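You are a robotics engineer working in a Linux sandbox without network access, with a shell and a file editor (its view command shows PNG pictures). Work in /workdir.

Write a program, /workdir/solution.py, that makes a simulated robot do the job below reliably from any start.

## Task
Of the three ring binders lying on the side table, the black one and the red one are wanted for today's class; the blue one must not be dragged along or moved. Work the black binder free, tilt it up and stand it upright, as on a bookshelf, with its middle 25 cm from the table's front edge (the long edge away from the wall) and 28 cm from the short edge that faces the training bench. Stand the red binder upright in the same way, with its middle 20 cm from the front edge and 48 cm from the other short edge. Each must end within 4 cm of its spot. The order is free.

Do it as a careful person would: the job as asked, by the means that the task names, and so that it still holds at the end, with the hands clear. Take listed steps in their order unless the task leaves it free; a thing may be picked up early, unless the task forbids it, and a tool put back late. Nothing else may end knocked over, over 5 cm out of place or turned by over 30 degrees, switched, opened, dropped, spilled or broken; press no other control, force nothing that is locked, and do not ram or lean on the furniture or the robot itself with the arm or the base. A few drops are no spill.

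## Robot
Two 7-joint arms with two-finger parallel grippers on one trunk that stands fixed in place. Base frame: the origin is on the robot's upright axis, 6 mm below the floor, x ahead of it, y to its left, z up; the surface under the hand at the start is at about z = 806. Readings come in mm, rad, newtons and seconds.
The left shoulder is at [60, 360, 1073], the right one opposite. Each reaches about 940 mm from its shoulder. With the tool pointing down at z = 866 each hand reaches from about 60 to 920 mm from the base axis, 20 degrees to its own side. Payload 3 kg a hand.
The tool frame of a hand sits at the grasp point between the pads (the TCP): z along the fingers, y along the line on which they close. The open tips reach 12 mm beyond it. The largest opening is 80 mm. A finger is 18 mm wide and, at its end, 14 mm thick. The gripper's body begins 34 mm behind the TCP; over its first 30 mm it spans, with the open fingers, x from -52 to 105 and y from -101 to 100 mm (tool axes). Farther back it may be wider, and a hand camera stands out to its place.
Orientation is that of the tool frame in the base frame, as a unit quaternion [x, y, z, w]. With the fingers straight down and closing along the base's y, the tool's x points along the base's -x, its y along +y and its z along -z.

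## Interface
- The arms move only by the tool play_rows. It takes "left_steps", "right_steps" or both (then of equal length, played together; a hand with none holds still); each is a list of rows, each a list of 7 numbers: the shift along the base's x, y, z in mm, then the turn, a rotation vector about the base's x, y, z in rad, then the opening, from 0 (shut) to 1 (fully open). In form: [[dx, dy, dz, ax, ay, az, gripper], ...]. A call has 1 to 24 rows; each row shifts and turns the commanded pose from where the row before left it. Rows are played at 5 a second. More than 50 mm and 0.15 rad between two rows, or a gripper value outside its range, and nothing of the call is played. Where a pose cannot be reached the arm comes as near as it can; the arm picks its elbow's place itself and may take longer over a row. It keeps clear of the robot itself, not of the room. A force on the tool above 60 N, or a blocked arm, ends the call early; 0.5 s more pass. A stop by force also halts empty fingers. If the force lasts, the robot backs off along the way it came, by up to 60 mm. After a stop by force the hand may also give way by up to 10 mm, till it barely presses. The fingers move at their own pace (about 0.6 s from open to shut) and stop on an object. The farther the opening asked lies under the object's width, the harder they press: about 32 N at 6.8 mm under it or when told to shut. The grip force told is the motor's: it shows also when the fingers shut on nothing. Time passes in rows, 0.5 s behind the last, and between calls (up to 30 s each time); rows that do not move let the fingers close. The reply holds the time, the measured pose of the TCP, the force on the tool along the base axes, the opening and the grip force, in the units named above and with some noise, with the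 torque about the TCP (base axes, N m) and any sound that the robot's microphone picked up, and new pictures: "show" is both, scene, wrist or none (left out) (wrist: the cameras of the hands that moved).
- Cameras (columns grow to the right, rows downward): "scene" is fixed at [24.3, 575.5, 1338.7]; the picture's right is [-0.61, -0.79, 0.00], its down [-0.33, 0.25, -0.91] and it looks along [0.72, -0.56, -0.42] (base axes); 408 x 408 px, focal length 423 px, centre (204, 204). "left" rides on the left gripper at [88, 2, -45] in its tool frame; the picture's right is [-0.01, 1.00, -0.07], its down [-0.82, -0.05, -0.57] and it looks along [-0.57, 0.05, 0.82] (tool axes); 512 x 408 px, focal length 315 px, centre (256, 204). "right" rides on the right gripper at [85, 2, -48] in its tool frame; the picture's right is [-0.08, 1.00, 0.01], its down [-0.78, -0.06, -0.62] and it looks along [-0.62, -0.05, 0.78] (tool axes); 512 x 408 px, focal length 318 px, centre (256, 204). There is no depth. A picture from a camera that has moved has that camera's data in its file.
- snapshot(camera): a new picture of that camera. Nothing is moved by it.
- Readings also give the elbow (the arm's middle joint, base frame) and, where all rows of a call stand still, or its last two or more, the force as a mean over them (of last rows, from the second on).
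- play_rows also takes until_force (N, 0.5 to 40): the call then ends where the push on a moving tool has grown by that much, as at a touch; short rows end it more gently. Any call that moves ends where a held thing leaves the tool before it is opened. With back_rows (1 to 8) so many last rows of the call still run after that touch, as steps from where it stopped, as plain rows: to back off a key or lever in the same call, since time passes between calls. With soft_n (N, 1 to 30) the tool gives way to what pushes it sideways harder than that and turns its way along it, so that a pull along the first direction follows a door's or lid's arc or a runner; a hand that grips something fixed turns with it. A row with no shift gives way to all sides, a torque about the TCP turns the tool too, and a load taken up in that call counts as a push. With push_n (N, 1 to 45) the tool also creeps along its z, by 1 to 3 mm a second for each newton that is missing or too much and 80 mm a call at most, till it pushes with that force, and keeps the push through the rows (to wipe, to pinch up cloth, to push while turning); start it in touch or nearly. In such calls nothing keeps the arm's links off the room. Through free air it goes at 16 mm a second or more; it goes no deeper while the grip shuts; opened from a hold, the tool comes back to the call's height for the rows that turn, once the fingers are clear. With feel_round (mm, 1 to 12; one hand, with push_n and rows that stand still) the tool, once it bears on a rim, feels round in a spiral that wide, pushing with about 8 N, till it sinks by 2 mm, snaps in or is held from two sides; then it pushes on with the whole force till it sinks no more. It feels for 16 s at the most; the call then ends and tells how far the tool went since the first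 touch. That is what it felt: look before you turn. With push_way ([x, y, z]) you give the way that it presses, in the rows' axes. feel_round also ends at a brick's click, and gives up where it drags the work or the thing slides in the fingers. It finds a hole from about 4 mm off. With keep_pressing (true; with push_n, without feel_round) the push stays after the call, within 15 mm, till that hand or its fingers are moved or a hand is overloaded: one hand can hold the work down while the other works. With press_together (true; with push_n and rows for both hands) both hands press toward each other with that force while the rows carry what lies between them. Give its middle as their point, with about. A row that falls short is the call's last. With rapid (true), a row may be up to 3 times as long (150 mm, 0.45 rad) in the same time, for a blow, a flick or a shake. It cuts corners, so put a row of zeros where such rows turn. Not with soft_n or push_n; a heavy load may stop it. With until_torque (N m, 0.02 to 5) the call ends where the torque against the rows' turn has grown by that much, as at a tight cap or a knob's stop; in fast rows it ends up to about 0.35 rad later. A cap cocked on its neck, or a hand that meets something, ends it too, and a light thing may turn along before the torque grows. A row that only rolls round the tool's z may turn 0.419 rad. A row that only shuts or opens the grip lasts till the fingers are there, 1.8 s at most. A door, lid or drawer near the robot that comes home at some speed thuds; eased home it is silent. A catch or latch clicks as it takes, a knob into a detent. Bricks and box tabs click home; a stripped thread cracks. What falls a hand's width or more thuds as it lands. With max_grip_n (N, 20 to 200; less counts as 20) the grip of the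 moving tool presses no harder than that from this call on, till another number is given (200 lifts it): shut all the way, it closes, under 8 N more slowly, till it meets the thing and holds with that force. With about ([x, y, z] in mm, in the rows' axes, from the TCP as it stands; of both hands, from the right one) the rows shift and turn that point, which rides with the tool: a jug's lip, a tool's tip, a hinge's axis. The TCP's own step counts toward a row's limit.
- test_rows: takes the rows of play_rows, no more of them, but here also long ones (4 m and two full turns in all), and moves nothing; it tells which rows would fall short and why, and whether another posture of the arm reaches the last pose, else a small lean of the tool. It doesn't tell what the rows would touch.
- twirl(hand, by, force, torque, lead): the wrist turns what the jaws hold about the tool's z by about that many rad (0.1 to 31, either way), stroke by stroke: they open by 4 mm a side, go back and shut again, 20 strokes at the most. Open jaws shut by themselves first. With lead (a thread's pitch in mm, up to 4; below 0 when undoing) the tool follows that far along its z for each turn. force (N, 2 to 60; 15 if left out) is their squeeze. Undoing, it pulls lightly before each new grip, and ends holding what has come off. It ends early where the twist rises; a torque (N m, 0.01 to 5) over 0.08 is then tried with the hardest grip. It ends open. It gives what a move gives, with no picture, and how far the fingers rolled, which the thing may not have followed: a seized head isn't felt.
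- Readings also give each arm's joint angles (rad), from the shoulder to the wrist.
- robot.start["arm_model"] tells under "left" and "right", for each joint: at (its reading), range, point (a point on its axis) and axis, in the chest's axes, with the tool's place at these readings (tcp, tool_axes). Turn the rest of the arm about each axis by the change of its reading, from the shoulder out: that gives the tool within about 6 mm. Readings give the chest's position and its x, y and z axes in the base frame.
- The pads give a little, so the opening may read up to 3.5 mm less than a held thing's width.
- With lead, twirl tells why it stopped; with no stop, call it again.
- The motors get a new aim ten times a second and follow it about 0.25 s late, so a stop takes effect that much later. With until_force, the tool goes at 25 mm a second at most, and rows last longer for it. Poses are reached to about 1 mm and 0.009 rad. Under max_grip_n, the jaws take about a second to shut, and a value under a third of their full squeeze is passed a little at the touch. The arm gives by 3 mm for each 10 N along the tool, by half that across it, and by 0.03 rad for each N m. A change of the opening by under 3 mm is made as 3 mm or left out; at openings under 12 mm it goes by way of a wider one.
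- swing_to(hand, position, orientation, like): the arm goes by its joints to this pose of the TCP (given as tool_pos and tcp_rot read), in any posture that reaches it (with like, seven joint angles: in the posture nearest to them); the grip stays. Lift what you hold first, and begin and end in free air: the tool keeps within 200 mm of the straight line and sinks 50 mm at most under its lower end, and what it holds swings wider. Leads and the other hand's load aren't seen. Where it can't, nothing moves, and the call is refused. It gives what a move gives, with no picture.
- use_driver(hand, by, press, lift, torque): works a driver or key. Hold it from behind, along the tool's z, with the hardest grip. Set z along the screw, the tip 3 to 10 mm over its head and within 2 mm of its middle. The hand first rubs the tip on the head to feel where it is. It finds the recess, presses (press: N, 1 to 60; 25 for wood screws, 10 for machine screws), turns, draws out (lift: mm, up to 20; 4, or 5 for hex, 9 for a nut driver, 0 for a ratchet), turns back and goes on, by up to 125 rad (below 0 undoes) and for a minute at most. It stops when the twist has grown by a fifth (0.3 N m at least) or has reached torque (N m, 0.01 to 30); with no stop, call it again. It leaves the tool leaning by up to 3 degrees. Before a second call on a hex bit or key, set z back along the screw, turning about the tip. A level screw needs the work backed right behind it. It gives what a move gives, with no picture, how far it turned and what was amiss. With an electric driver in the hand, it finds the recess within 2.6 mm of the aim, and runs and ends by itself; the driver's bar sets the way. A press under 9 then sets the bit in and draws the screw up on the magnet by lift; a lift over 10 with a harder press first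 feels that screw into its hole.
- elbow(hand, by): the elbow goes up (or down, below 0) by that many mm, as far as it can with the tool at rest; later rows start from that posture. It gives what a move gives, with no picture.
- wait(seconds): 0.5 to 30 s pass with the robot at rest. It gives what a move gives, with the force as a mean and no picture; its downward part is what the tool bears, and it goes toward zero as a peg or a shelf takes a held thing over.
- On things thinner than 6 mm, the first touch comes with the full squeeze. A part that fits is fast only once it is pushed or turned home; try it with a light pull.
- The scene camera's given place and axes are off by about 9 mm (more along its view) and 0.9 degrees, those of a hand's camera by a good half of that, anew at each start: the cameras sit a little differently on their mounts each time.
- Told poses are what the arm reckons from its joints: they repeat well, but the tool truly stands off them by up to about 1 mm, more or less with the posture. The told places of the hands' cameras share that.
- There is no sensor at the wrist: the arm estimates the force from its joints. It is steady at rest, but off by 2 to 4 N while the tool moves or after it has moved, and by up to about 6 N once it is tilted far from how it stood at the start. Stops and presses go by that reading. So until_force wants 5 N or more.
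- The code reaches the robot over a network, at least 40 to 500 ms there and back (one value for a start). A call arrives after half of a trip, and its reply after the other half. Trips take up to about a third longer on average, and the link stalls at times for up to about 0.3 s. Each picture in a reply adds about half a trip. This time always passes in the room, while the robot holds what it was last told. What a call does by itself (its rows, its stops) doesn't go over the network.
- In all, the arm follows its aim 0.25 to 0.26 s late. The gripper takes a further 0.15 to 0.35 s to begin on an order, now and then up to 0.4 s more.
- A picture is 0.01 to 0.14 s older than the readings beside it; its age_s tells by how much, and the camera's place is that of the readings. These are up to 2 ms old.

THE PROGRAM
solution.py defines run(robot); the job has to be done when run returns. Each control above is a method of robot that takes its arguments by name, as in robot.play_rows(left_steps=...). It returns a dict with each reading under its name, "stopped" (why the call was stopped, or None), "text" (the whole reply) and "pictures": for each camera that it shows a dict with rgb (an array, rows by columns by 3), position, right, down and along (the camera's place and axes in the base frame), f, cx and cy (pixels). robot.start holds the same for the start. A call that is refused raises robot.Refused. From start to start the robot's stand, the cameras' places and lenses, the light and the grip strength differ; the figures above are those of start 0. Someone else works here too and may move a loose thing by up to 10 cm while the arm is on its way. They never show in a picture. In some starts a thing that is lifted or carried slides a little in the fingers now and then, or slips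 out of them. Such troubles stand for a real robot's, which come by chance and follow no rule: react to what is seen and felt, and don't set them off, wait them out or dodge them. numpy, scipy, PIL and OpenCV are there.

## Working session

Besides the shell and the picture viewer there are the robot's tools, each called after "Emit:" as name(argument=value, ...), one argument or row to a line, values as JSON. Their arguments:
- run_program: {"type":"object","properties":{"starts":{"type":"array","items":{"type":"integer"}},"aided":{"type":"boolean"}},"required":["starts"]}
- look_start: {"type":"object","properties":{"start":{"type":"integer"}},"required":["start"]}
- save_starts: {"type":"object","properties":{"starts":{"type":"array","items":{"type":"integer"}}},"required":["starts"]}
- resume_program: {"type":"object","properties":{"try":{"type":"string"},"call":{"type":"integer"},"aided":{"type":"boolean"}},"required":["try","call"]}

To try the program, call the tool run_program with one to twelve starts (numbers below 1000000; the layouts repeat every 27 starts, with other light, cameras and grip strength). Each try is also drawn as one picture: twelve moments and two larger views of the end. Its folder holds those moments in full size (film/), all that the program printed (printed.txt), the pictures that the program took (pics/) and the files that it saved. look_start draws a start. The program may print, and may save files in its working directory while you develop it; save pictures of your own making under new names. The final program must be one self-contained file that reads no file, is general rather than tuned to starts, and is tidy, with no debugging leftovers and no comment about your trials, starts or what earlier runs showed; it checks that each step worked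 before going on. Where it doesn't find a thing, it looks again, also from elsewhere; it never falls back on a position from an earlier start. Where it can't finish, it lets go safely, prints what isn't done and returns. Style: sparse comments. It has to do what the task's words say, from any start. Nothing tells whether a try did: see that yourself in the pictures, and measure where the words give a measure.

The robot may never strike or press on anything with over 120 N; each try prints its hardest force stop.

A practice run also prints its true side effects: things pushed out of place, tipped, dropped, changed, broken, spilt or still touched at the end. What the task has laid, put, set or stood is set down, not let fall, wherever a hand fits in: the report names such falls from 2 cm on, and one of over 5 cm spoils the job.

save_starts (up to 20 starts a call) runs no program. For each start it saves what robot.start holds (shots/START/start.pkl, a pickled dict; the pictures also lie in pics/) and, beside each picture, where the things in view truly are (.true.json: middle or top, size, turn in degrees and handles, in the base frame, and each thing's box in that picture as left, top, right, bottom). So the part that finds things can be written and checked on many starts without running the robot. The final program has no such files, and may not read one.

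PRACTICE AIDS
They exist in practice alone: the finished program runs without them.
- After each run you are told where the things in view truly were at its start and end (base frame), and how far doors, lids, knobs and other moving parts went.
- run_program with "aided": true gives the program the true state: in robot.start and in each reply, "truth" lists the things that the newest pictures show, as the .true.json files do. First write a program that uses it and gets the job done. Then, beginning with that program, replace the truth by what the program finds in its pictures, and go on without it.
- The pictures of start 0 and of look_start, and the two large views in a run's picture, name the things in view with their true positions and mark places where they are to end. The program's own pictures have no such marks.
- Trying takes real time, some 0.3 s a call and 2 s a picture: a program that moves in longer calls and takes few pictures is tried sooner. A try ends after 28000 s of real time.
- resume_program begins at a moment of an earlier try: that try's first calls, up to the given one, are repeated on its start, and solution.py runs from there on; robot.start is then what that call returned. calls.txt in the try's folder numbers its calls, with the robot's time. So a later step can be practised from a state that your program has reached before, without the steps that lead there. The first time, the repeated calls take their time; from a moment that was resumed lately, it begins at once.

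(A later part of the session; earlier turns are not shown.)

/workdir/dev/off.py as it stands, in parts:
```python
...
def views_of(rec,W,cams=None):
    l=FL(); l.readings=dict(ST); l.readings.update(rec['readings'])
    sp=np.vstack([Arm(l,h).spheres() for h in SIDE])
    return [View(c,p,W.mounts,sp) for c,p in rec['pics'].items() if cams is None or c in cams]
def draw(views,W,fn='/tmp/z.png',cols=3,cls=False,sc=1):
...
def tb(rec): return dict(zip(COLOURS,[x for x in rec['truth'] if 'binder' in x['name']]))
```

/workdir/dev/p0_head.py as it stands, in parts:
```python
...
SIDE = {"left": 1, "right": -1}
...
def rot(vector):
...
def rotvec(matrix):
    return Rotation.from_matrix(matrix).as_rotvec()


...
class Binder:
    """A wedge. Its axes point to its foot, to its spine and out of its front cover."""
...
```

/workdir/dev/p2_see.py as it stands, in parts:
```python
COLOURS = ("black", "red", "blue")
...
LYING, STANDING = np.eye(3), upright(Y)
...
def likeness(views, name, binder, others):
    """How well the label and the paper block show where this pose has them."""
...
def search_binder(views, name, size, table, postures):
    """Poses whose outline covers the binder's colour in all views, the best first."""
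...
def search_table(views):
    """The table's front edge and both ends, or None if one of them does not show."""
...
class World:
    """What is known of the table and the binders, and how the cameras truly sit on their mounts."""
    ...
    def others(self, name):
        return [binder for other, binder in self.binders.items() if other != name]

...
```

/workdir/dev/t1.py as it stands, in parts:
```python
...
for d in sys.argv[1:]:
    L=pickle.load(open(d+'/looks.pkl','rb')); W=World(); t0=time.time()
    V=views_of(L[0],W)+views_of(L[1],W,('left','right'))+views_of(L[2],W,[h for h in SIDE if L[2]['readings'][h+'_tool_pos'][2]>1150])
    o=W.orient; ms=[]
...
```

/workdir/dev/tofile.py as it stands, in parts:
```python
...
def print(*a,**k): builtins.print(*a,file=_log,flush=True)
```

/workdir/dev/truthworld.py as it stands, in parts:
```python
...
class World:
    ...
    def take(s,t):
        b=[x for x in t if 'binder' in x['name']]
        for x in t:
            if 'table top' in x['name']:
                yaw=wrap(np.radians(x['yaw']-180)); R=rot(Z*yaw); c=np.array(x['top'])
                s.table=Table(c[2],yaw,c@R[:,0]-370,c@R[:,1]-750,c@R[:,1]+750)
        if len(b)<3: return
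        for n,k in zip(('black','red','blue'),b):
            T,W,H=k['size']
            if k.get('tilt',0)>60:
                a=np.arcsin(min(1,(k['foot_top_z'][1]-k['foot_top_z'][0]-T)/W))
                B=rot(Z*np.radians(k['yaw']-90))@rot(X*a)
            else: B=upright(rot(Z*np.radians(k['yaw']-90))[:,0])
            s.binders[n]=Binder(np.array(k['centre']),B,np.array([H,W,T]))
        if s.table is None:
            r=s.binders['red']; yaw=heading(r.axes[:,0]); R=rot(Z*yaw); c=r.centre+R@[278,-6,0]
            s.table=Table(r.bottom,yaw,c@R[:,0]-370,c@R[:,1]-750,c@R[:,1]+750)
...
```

```bash
cd /workdir/dev; cat > t2.py <<'E'
from off import *
for d in sys.argv[1:]:
    L=pickle.load(open(d+'/looks.pkl','rb')); W=World(); t0=time.time()
    V=views_of(L[0],W)+views_of(L[1],W,('left','right'))+views_of(L[2],W,[h for h in SIDE if L[2]['readings'][h+'_tool_pos'][2]>1150])
    T=tb(L[0]); W.table=search_table([v for v in V[:5] if v.camera!='scene'])
    W.binders={n:search_binder(V,n,W.size,W.table,[LYING])[0] for n in COLOURS}
    print(d[-7:],W.table.left-W.table.right,*[f"{W.binders[n].centre-T[n]['centre']} {np.degrees(rotvec(W.binders[n].axes@rot(-Z*W.table.yaw)))}" for n in COLOURS])
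    keep=dict(W.binders)
    for n,k in T.items():
        Tt,Wd,H=k['size']; a=np.arcsin(min(1,(k['foot_top_z'][1]-k['foot_top_z'][0]-Tt)/Wd))
        W.binders[n]=Binder(np.array(k['centre']),rot(Z*W.table.yaw)@rot(X*a),np.array([H,Wd,Tt]))
    for n in COLOURS:
        b=W.binders[n]; print('     ',n,np.array([likeness(V,n,replace(b,axes=b.axes@rot(Z*k*np.pi/2)@rot(X*f*np.pi)),W.others(n)) for k in range(4) for f in (0,1)]).round())
    W.binders=keep
    draw(V,W,cls=True,sc=.8)
E
python3 t2.py ../runs/009_start{9,3,1} ../runs/008_start5
```

```text
_start9 1503.0 [ -7.7   6.1 -10.6] [-0.5 -0.1 -0.3] [461.8 407.8  54. ] [ 1.1 -0.1 78. ] [ -1.8  -1.  -21.2] [ 0.3 -1.8 -2.8]
      black [210.  49. 127.  47. 109. 139. 202.  -4.]
      red [ 53.  -9. -71. -13.  10.  31. -50. -31.]
      blue [ 84.  10. -31.  21.  55.  51.  44. -21.]
_start3 939.0 [ -0.5  11.1 -34.6] [-3.3 -0.   2.7] [ -4.3 -13.5  -0.2] [-0.1 -0.1 -1.3] [  3.1  -0.  -11.6] [ 0.3 -0.5 -0.4]
      black [ 61.  40. 144.  44.  59. 106. 165.  15.]
      red [ 38.  13. -44.  -2. -10.  11. -34. -10.]
      blue [  4.  24. -83.  -4.  48.  45. -40.  -6.]
_start1 1497.0 [ 1.2  5.8 -2.1] [ 0.6 -0.5 -0.2] [-6.2  4.3 11.2] [-2.2  0.3  3.1] [  2.9   7.9 -13.9] [  -4.2    0.3 -179.5]
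      black [273.  29. 209.  64. 125.  84. 235.  27.]
      red [88. -1. 38. 16. 32. 16. 35.  6.]
      blue [ 31. -20. -21.  -0.  21. -42.  17. -23.]
_start5 1488.0 [  1.3   2.9 -14.4] [-1.  -0.1  2.9] [-9.8  0.9  3.3] [-1.3  0.1  0.5] [ -6.9  -0.2 -17. ] [ 2.6 -0.2  2.2]
      black [141.   5. 114.  36.  12. 112. 167.  11.]
      red [ 84.  18.  -7. -25.   5.  47.   9. -41.]
      blue [ 29.  12. -18.   4.  15.  21.  14.  -2.]
```

View /tmp/z.png

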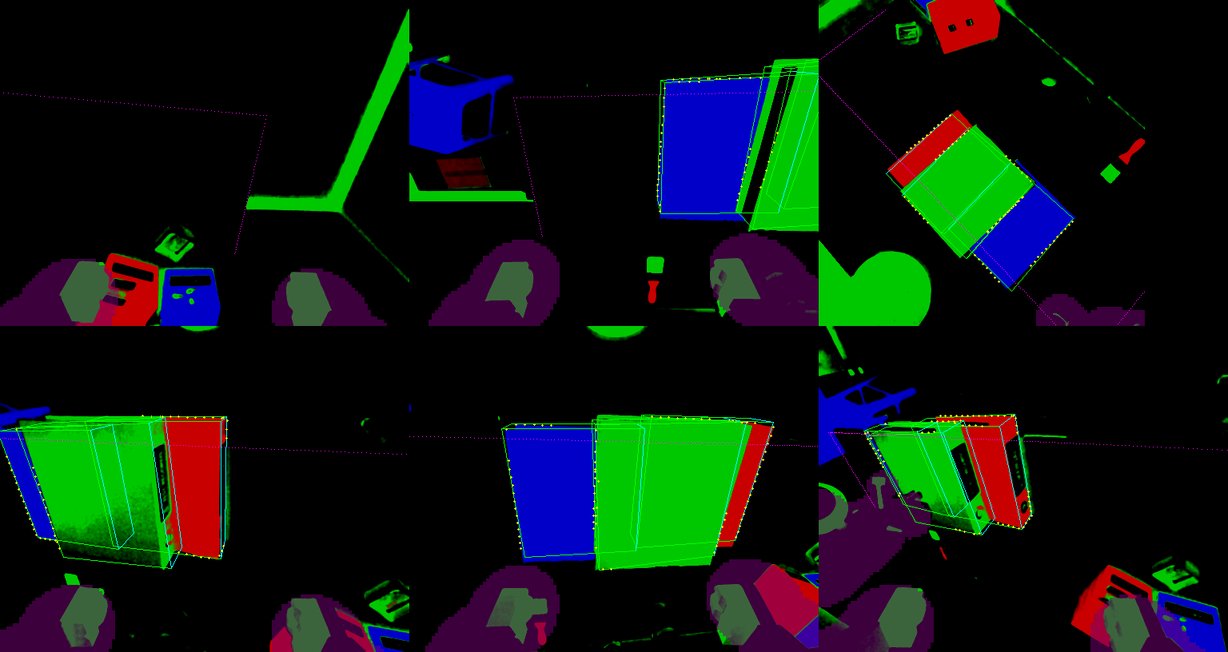

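```bash
cd /workdir/dev && cat p0_head.py p1_arm.py
```

```text
"""Stands the black and the red ring binder upright on their spots of the side table."""
from dataclasses import dataclass, replace

import cv2
import numpy as np
from scipy import ndimage
from scipy.optimize import least_squares
from scipy.spatial.transform import Rotation

X, Y, Z = np.eye(3)
DOWN = np.diag([-1.0, 1.0, -1.0])
SIDE = {"left": 1, "right": -1}

# Per binder: the table's end that it is measured from, mm from the front edge, mm from that end.
# The training bench stands beyond the table's right end.
SPOTS = {"black": ("right", 250.0, 280.0), "red": ("left", 200.0, 480.0)}

OPENING = 80.0
TIP = 12.0
TAPER = 0.15
REACH = 706.0


class Setback(Exception):
    """A step did not turn out as planned."""


def rot(vector):
    angle = np.linalg.norm(vector)
    if angle < 1e-12:
        return np.eye(3)
    x, y, z = np.asarray(vector) / angle
    k = np.array([[0, -z, y], [z, 0, -x], [-y, x, 0]])
    return np.eye(3) + np.sin(angle) * k + (1 - np.cos(angle)) * k @ k


def rotvec(matrix):
    return Rotation.from_matrix(matrix).as_rotvec()


def unit(vector):
    return vector / np.linalg.norm(vector)


def level(vector):
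    return vector * [1, 1, 0]


def heading(vector):
    return np.arctan2(vector[1], vector[0])


def wrap(angle):
    return (angle + np.pi) % (2 * np.pi) - np.pi


def turn_onto(a, b):
    axis = np.cross(a, b)
    size = np.linalg.norm(axis)
    return rot(axis / max(size, 1e-12) * np.arctan2(size, a @ b))


def blend(a, b, part):
    return rot(rotvec(b @ a.T) * part) @ a


def upright(spine):
    return np.column_stack([-Z, spine, np.cross(-Z, spine)])


CORNERS = np.array([[i, j, k] for i in (-0.5, 0.5) for j in (-0.5, 0.5) for k in (-0.5, 0.5)])
CORNERS[[0, 4], 2] += TAPER


@dataclass
class Binder:
    """A wedge. Its axes point to its foot, to its spine and out of its front cover."""
    centre: np.ndarray
    axes: np.ndarray
    size: np.ndarray

    def at(self, parts):
        return self.centre + (np.asarray(parts) * self.size) @ self.axes.T

    @property
    def corners(self):
        return self.at(CORNERS)

    @property
    def top(self):
        return self.corners[:, 2].max()

    @property
    def bottom(self):
        return self.corners[:, 2].min()

    @property
    def standing(self):
        return self.axes[2, 0] < -0.98

    @property
    def lying(self):
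        return abs(self.axes[2, 2]) > 0.9

    def moved(self, shift):
        return replace(self, centre=self.centre + shift)

    def turned(self, turn, about):
        return replace(self, centre=about + turn @ (self.centre - about), axes=turn @ self.axes)

    def distance(self, points):
        outside = np.abs((points - self.centre) @ self.axes) - self.size / 2
        return np.linalg.norm(np.maximum(outside, 0), axis=-1)


@dataclass
class Table:
    height: float
    yaw: float
    front: float
    right: float
    left: float

    @property
    def inward(self):
        return rot(Z * self.yaw)[:, 0]

    @property
    def along(self):
        return rot(Z * self.yaw)[:, 1]

    def point(self, depth, along):
        return self.inward * (self.front + depth) + self.along * along + Z * self.height

    def at(self, places):
        """Points given as depth in mm and share of the way from the right end to the left."""
        places = np.asarray(places, float)
        return self.point(places[..., :1], self.right + places[..., 1:] * (self.left - self.right))

    def depth(self, points):
        return points @ self.inward - self.front

    def spot(self, name):
        end, depth, offset = SPOTS[name]
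        return self.point(depth, getattr(self, end) - SIDE[end] * offset)


class Chain:
    """Kinematics of one arm."""

    def __init__(self, start, hand):
        model = start["arm_model"][hand]
        chest, origin = np.array(start["chest axes"]).T, np.array(start["chest position"])
        self.rest = np.array(model["at"])
        self.low, self.high = np.array(model["range"]).T
        self.points = np.array(model["point"]) @ chest.T + origin
        self.axes = np.array([unit(chest @ axis) for axis in model["axis"]])
        self.tcp = chest @ model["tcp"] + origin
        self.tool = chest @ np.array(model["tool_axes"]).T
        self.shoulder = self.points[0]
        wrist = (self.points[5] - self.tcp) @ self.tool
        self.wrist_back, self.wrist_aside = -wrist[2], np.hypot(*wrist[:2])

    def forward(self, joints):
        turn, shift, points, axes = np.eye(3), np.zeros(3), [], []
        for point, axis, angle in zip(self.points, self.axes, joints - self.rest):
            points.append(turn @ point + shift)
            axes.append(turn @ axis)
            step = rot(axis * angle)
            shift = shift + turn @ (point - step @ point)
            turn = turn @ step
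        return turn @ self.tcp + shift, turn @ self.tool, np.array(points), np.array(axes)

    def solve(self, position, tool, joints, rounds=50):
        """Joint angles for a pose, kept away from their limits; None if none are found."""
        joints = np.array(joints, float)
        for left in range(rounds, -1, -1):
            tcp, now, points, axes = self.forward(joints)
            error = np.r_[(position - tcp) / 300, rotvec(tool @ now.T)]
            if left < 10 and np.abs(error).max() < 0.004:
                return joints
            jacobian = np.vstack([np.cross(axes, tcp - points).T / 300, axes.T])
            inverse = jacobian.T @ np.linalg.inv(jacobian @ jacobian.T + 1e-3 * np.eye(6))
            step = inverse @ error
            if left >= 10:
                push = 0.02 / (joints - self.low + 0.05) ** 2 - 0.02 / (self.high - joints + 0.05) ** 2
                step += (np.eye(7) - inverse @ jacobian) @ np.clip(push, -0.2, 0.2)
            joints = np.clip(joints + step * min(1, 0.4 / (np.abs(step).max() + 1e-9)), self.low, self.high)
        return None

    def reaches(self, position, tool):
        offset = (self.shoulder - position) @ tool
        return np.hypot(np.hypot(*offset[:2]) - self.wrist_aside, offset[2] + self.wrist_back) < REACH


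class Link:
    """Keeps the robot's newest readings."""

    def __init__(self, robot):
        self.robot = robot
        self.readings = dict(robot.start)

    def call(self, control, **arguments):
        try:
            reply = getattr(self.robot, control)(**arguments)
        except self.robot.Refused as refusal:
            raise Setback(f"{control} was refused: {refusal}") from refusal
        self.readings.update(reply)
        return reply


class Arm:
    def __init__(self, link, hand):
        self.link, self.hand, self.side = link, hand, SIDE[hand]
        self.chain = Chain(link.readings, hand)
        self.opening = 1.0

    def reading(self, name):
        return np.array(self.link.readings[f"{self.hand}_{name}"], float)

    @property
    def position(self):
        return self.reading("tool_pos")

    @property
    def tool(self):
        return Rotation.from_quat(self.reading("tcp_rot")).as_matrix()

    @property
    def joints(self):
        return self.reading("joint angles")

    @property
    def holding(self):
        return self.opening == 0 and self.reading("width") > 50

    def spheres(self):
        """Spheres (x, y, z, radius) that cover the arm and its hand."""
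        position, tool = self.position, self.tool
        joints = self.chain.forward(self.joints)[2]
        spine = [joints[0] - Z * 330, *joints[[0, 2, 3, 4]], position - tool[:, 2] * 235, position - tool[:, 2] * 135]
        result = [np.c_[np.linspace(a, b, 7), np.full(7, 80)] for a, b in zip(spine, spine[1:])]
        half = self.reading("width") / 2
        hand = [[0, y, -68, 44] for y in (-75, -38, 0, 38, 75)] + [[80, 0, -50, 34]]
        hand += [[0, sign * (half + out), z, radius] for sign in (-1, 1)
                 for out, z, radius in ((7, 3, 17), (13, -12, 17), (17, -26, 18))]
        hand = np.array(hand, float)
        return np.vstack(result + [np.c_[position + hand[:, :3] @ tool.T, hand[:, 3]]])

    def play(self, rows, **options):
        return self.link.call("play_rows", **{f"{self.hand}_steps": rows}, **options)["stopped"]

    def rows(self, poses):
        before = [(self.position, self.tool)] + poses[:-1]
        return [[*map(float, p1 - p0), *map(float, rotvec(r1 @ r0.T)), self.opening]
                for (p0, r0), (p1, r1) in zip(before, poses)]

    def follow(self, poses, step=35.0, turn=0.12, **options):
        """Goes through the poses; returns why it was stopped, or None."""
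        fine = []
        for (p0, r0), (p1, r1) in zip([(self.position, self.tool)] + poses[:-1], poses):
            count = int(max(np.linalg.norm(p1 - p0) / step, np.linalg.norm(rotvec(r1 @ r0.T)) / turn)) + 1
            fine += [(p0 + (p1 - p0) * k / count, blend(r0, r1, k / count)) for k in range(1, count + 1)]
        rows = self.rows(fine)
        for first in range(0, len(rows), 24):
            stopped = self.play(rows[first:first + 24], **options)
            if stopped:
                return stopped
        return None

    def travel(self, poses, **options):
        stopped = self.follow(poses, **options)
        position, tool = poses[-1]
        if np.linalg.norm(self.position - position) > 15 or np.linalg.norm(rotvec(tool @ self.tool.T)) > 0.1:
            raise Setback(f"the {self.hand} hand fell short ({stopped or 'out of reach'})")

    def go(self, position, tool=None, **options):
        self.travel([(position, self.tool if tool is None else tool)], **options)

    def feel(self, shift, force=6.0, step=3.0):
        """Moves till something is touched; tells whether something was."""
        return bool(self.follow([(self.position + shift, self.tool)], step=step, until_force=force))

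    def grip(self, opening):
        self.opening = opening
        self.play([[0, 0, 0, 0, 0, 0, opening]] * 2)

    def swing(self, position, tool, like):
        self.link.call("swing_to", hand=self.hand, position=position.tolist(), like=like.tolist(),
                       orientation=Rotation.from_matrix(tool).as_quat().tolist())

    def rest(self):
        self.link.call("wait", seconds=0.5)
```

```bash
cd /workdir/dev && cat p3_job.py truthworld.py tofile.py
```

```text
# Per hand: the side of the binder that its camera is on (1: the spine's), its lean toward the
# binder's open edge, which adds reach once the spine faces the robot, and how deep it grips.
GRIPS = {"right": (-1, np.radians(15), 21.0), "left": (1, np.radians(5), 21.0)}
LEVEL_POSTURE = {"right": [0.5, 0.3, 0.45, 2.4, -1.8, 1.5, 1.2], "left": [0.6, 0.3, 0.3, 2.6, -2.3, 1.4, 1.6]}
TILT_FREE = np.radians(40)
CLEARANCE = 22.0


class Hold:
    """Where the tool sits on a binder's top end."""

    def __init__(self, binder, hand):
        camera_side, lean, self.depth = GRIPS[hand]
        fingers = np.array([np.cos(lean), -np.sin(lean), 0])
        self.tool = np.column_stack([np.cross(Z * camera_side, fingers), Z * camera_side, fingers])
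        self.point = binder.size * [-0.5, 0, TAPER / 4] + X * self.depth

    def pose(self, binder, back=0.0):
        return binder.centre + binder.axes @ (self.point - X * back), binder.axes @ self.tool


def tilted(binder, angle):
    return binder.turned(rot(binder.axes[:, 1] * angle), binder.at([0.5, 0, TAPER / 2 - 0.5]))


def at_height(binder, bottom):
    return binder.moved(Z * (bottom - binder.bottom))


class Job:
    def __init__(self, robot):
        self.link = Link(robot)
        self.arms = {hand: Arm(self.link, hand) for hand in SIDE}
        self.world = World(self.link, self.arms)
        self.gaze = {hand: arm.tool.T @ robot.start["pictures"][hand]["along"] for hand, arm in self.arms.items()}

    def view_pose(self, arm, position, target):
        position = np.array(position, float)
        ray = unit(np.array(target, float) - position - [-70, 0, 70])
        return position, turn_onto(rot(Y * 0.1) @ DOWN @ self.gaze[arm.hand], ray) @ DOWN

    def park(self, arm):
        if arm.opening < 1:
            arm.grip(1.0)
        position, tool = self.view_pose(arm, [470, 60 + 450 * arm.side, 1280], [690, 40 + 180 * arm.side, 850])
        if np.linalg.norm(arm.position - position) < 10:
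            return
        if arm.position[2] < 1180:
            arm.follow([(level(arm.position) + Z * 1190 - X * max(0, arm.position[0] - 600), arm.tool)])
        arm.swing(position, tool, arm.chain.solve(position, tool, arm.chain.rest))

    def survey(self):
        left, right = self.arms["left"], self.arms["right"]
        left.go(*self.view_pose(left, [590, 640, 1230], [700, 720, 800]), step=45)
        right.go(*self.view_pose(right, [590, -420, 1250], [700, -440, 800]), step=45)
        self.world.look("ends")
        left.go(*self.view_pose(left, [560, 300, 1260], [650, 180, 850]), step=45)
        right.go(*self.view_pose(right, [560, -170, 1260], [650, -90, 850]), step=45)
        self.world.look("middle")

    def others(self, name):
        return [binder for other, binder in self.world.binders.items() if other != name]

    def pull_needed(self, name):
        """How far the binder has to come forward for a finger to fit under its end."""
        table = self.world.table
        for pull in np.arange(0, 400, 4.0):
            binder = self.world.binders[name].moved(-table.inward * pull)
            finger = np.array([binder.at([-0.5, 0, -0.5]) + binder.axes @ [depth, aside, -15]
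                               for depth in (0, 34) for aside in (-30, 0, 30)])
            if table.depth(finger).max() < -12 and all(o.distance(finger).min() > 12 for o in self.others(name)):
                return pull
        raise Setback("no room for a finger")

    def work_free(self, name):
        world = self.world
        binder = world.binders[name]
        arm = min(self.arms.values(), key=lambda a: np.linalg.norm(binder.centre - a.chain.shoulder))
        for other in self.arms.values():
            if other is not arm:
                self.park(other)
        arm.go(binder.at([-0.2, 0, 0.5]) + Z * 150, DOWN)
        arm.opening = 0.0
        for _ in range(3):
            point = binder.at([0.03, 0, 0.5])
            arm.go(point + Z * 40, turn_onto(Z, binder.axes[:, 2]) @ DOWN)
            world.look("above")
            binder = world.binders[name]
            if np.linalg.norm(binder.at([0.03, 0, 0.5]) - point) < 15:
                break
        if not arm.feel(-Z * 55):
            raise Setback("no binder felt")
        print('touch err', (arm.position + arm.tool[:, 2] * TIP - binder.at([0, 0, .5])) @ binder.axes[:, 2])
        pull = self.pull_needed(name)
        if pull:
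            pull += 6
            count = min(21, int(pull / 5) + 1)
            arm.play([[0] * 7] * 3 + [[*map(float, -world.table.inward * pull / count), 0, 0, 0, 0]] * count, push_n=10)
        arm.go(arm.position + Z * 30)
        arm.opening = 1.0
        arm.go(level(binder.at([-0.3, 0, 0])) + Z * 1190 - X * pull, DOWN)
        world.look("freed")

    def goal(self, name):
        table = self.world.table
        binder = replace(self.world.binders[name], centre=table.spot(name), axes=upright(-table.inward))
        binder = at_height(binder, table.height)
        outline = np.array([[0.4, s, n] for s in np.linspace(-0.5, 0.5, 30) for n in (-0.5, 0.5)])
        options = []
        for shift in np.arange(-26, 27, 2.0):
            moved = binder.moved(table.along * shift)
            room = min(other.distance(moved.at(outline)).min() for other in self.others(name))
            options.append((max(0, 30 - room) ** 2 + 0.4 * shift ** 2, shift, moved))
        return min(options, key=lambda option: option[0])[2]

    def within_reach(self, arm, hold, binder, toward):
        for part in np.linspace(0, 1, 41):
            moved = binder.moved(level(toward - binder.centre) * part)
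            if arm.chain.reaches(*hold.pose(moved)):
                break
        return moved

    def routes(self, name, arm, hold):
        table, binder, goal = self.world.table, self.world.binders[name], self.goal(name)
        under = [o.top for o in self.others(name) if o.lying and binder.centre[2] > o.top]
        height = max(under + [table.height]) + CLEARANCE
        hover = self.within_reach(arm, hold, at_height(goal, table.height + CLEARANCE), goal.centre - table.inward * 25)
        gate = self.within_reach(arm, hold, at_height(hover, height), goal.centre - table.inward * 150)
        away = table.along * arm.side * 15
        raised = tilted(binder, TILT_FREE)
        lift = Z * max(height - raised.bottom - 8, 0)
        tilt = [tilted(binder, TILT_FREE * k).moved(lift * k ** 2 + away * k) for k in np.linspace(0, 1, 8)[1:]]
        raised = tilt[-1]
        stood = at_height(replace(tilted(binder, np.pi / 2), axes=upright(unit(level(binder.axes[:, 1])))), height)
        stood = stood.moved(away * 2 - table.inward * max(0, table.depth(stood.centre) - 170))
        stood = self.within_reach(arm, hold, stood, table.point(110, gate.centre @ table.along))
        for k in np.linspace(0, 1, 9)[1:]:
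            between = replace(binder, centre=raised.centre + (stood.centre - raised.centre) * k, axes=blend(raised.axes, stood.axes, k))
            tilt.append(self.within_reach(arm, hold, at_height(between, height), stood.centre))
        carry = []
        for k in np.linspace(0, 1, 9)[1:]:
            between = replace(binder, centre=stood.centre + (gate.centre - stood.centre) * k, axes=blend(stood.axes, gate.axes, k))
            carry.append(self.within_reach(arm, hold, between, between.centre - table.inward * 80))
        return tilt, carry, [at_height(gate, hover.bottom), hover]

    def attempt(self, name):
        world = self.world
        arm = self.arms[SPOTS[name][0]]
        self.work_free(name)
        for other in self.arms.values():
            if other is not arm:
                self.park(other)
        binder = world.binders[name]
        hold = Hold(binder, arm.hand)
        back = hold.depth + TIP + 22
        joints = LEVEL_POSTURE[arm.hand]
        arc = [hold.pose(tilted(binder, a), back) for a in np.linspace(0, TILT_FREE * 0.8, 5)]
        for pose in arc:
            joints = arm.chain.solve(*pose, joints, 25)
            print(joints)
        arm.swing(*arc[-1], joints)
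        world.look("arc")
        arm.travel(arc[-2::-1])
        world.look("pregrasp")
        arm.go(*hold.pose(binder, back - 10))
        arm.follow([hold.pose(binder)], step=5, until_force=8)
        arm.grip(0.0)
        if not arm.holding:
            raise Setback("nothing gripped")
        world.look("gripped", (arm.hand,))
        tilt, carry, lower = self.routes(name, arm, hold)
        for tag, route in (("tilted", tilt), ("carried", carry), ("lowered", lower)):
            arm.travel([hold.pose(b) for b in route], step=32)
            world.look(tag, (arm.hand,))
            if not arm.holding:
                raise Setback("slipped")
        arm.feel(-Z * 50, force=9, step=2.5)
        arm.rest()
        arm.grip(1.0)
        arm.go(arm.position + Z * 50 - world.table.inward * 40, step=15)
        self.park(arm)
        world.look("placed")

    def work(self):
        self.survey()
        for name in SPOTS:
            try:
                self.attempt(name)
            except Setback as setback:
                print("SETBACK", setback)
                self.world.look("setback")
                for arm in self.arms.values():
                    self.park(arm)
                self.world.look("setback")
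                return


def run(robot):
    Job(robot).work()

import pickle
np.set_printoptions(precision=2,suppress=True,linewidth=200)
class World:
    def __init__(s,link,arms):
        s.link,s.arms=link,arms; s.binders={}; s.table=None; s.log=[]; s.take(link.readings['truth'])
    def take(s,t):
        b=[x for x in t if 'binder' in x['name']]
        for x in t:
            if 'table top' in x['name']:
                yaw=wrap(np.radians(x['yaw']-180)); R=rot(Z*yaw); c=np.array(x['top'])
                s.table=Table(c[2],yaw,c@R[:,0]-370,c@R[:,1]-750,c@R[:,1]+750)
        if len(b)<3: return
        for n,k in zip(('black','red','blue'),b):
            T,W,H=k['size']
            if k.get('tilt',0)>60:
                a=np.arcsin(min(1,(k['foot_top_z'][1]-k['foot_top_z'][0]-T)/W))
                B=rot(Z*np.radians(k['yaw']-90))@rot(X*a)
            else: B=upright(rot(Z*np.radians(k['yaw']-90))[:,0])
            s.binders[n]=Binder(np.array(k['centre']),B,np.array([H,W,T]))
        if s.table is None:
            r=s.binders['red']; yaw=heading(r.axes[:,0]); R=rot(Z*yaw); c=r.centre+R@[278,-6,0]
            s.table=Table(r.bottom,yaw,c@R[:,0]-370,c@R[:,1]-750,c@R[:,1]+750)
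    def look(s,tag,cams=('left','right','scene')):
        rec={'tag':tag,'pics':{},'truth':[]}
        for c in cams:
            o=s.link.call('snapshot',camera=c); rec['pics'][c]=o['pictures'][c]; s.take(o['truth'])
            if len(o['truth'])>=len(rec['truth']): rec['truth']=o['truth']
        rec['readings']={k:v for k,v in s.link.readings.items() if k!='pictures'}
        s.log.append(rec); pickle.dump(s.log,open('looks.pkl','wb'))
        print('LOOK',tag,s.link.readings['t'],[(x['centre'],x['yaw'],x.get('tilt')) for x in rec['truth'] if 'binder' in x['name']])
_call=Link.call
def call(s,control,**a):
    r=_call(s,control,**a)
    h=a.get('hand') or ('left' if 'left_steps' in a else 'right' if 'right_steps' in a else None)
    if h and control!='test_rows':
        import sys
        f=sys._getframe(1); names=[]
        while f and f.f_code.co_name!='run': names.append(f.f_code.co_name); f=f.f_back
        print('  ',r['t'],h[0],'/'.join([n for n in names[::-1] if n not in('play','follow','travel','work','attempt')][-2:]),r[h+'_tool_pos'],'f',r[h+'_wrist_force'],'w',r[h+'_width'],r[h+'_grip_force'],'q',np.array(r[h+'_joint angles']),(r['stopped'] or '')[:110])
        for l in r['text'].split('\n'):
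            if any(w in l for w in('sound','short','thud','heard','reach')): print('      !',l[:200])
    return r
Link.call=call


import builtins
_log=open('log.txt','w')
def print(*a,**k): builtins.print(*a,file=_log,flush=True)
```

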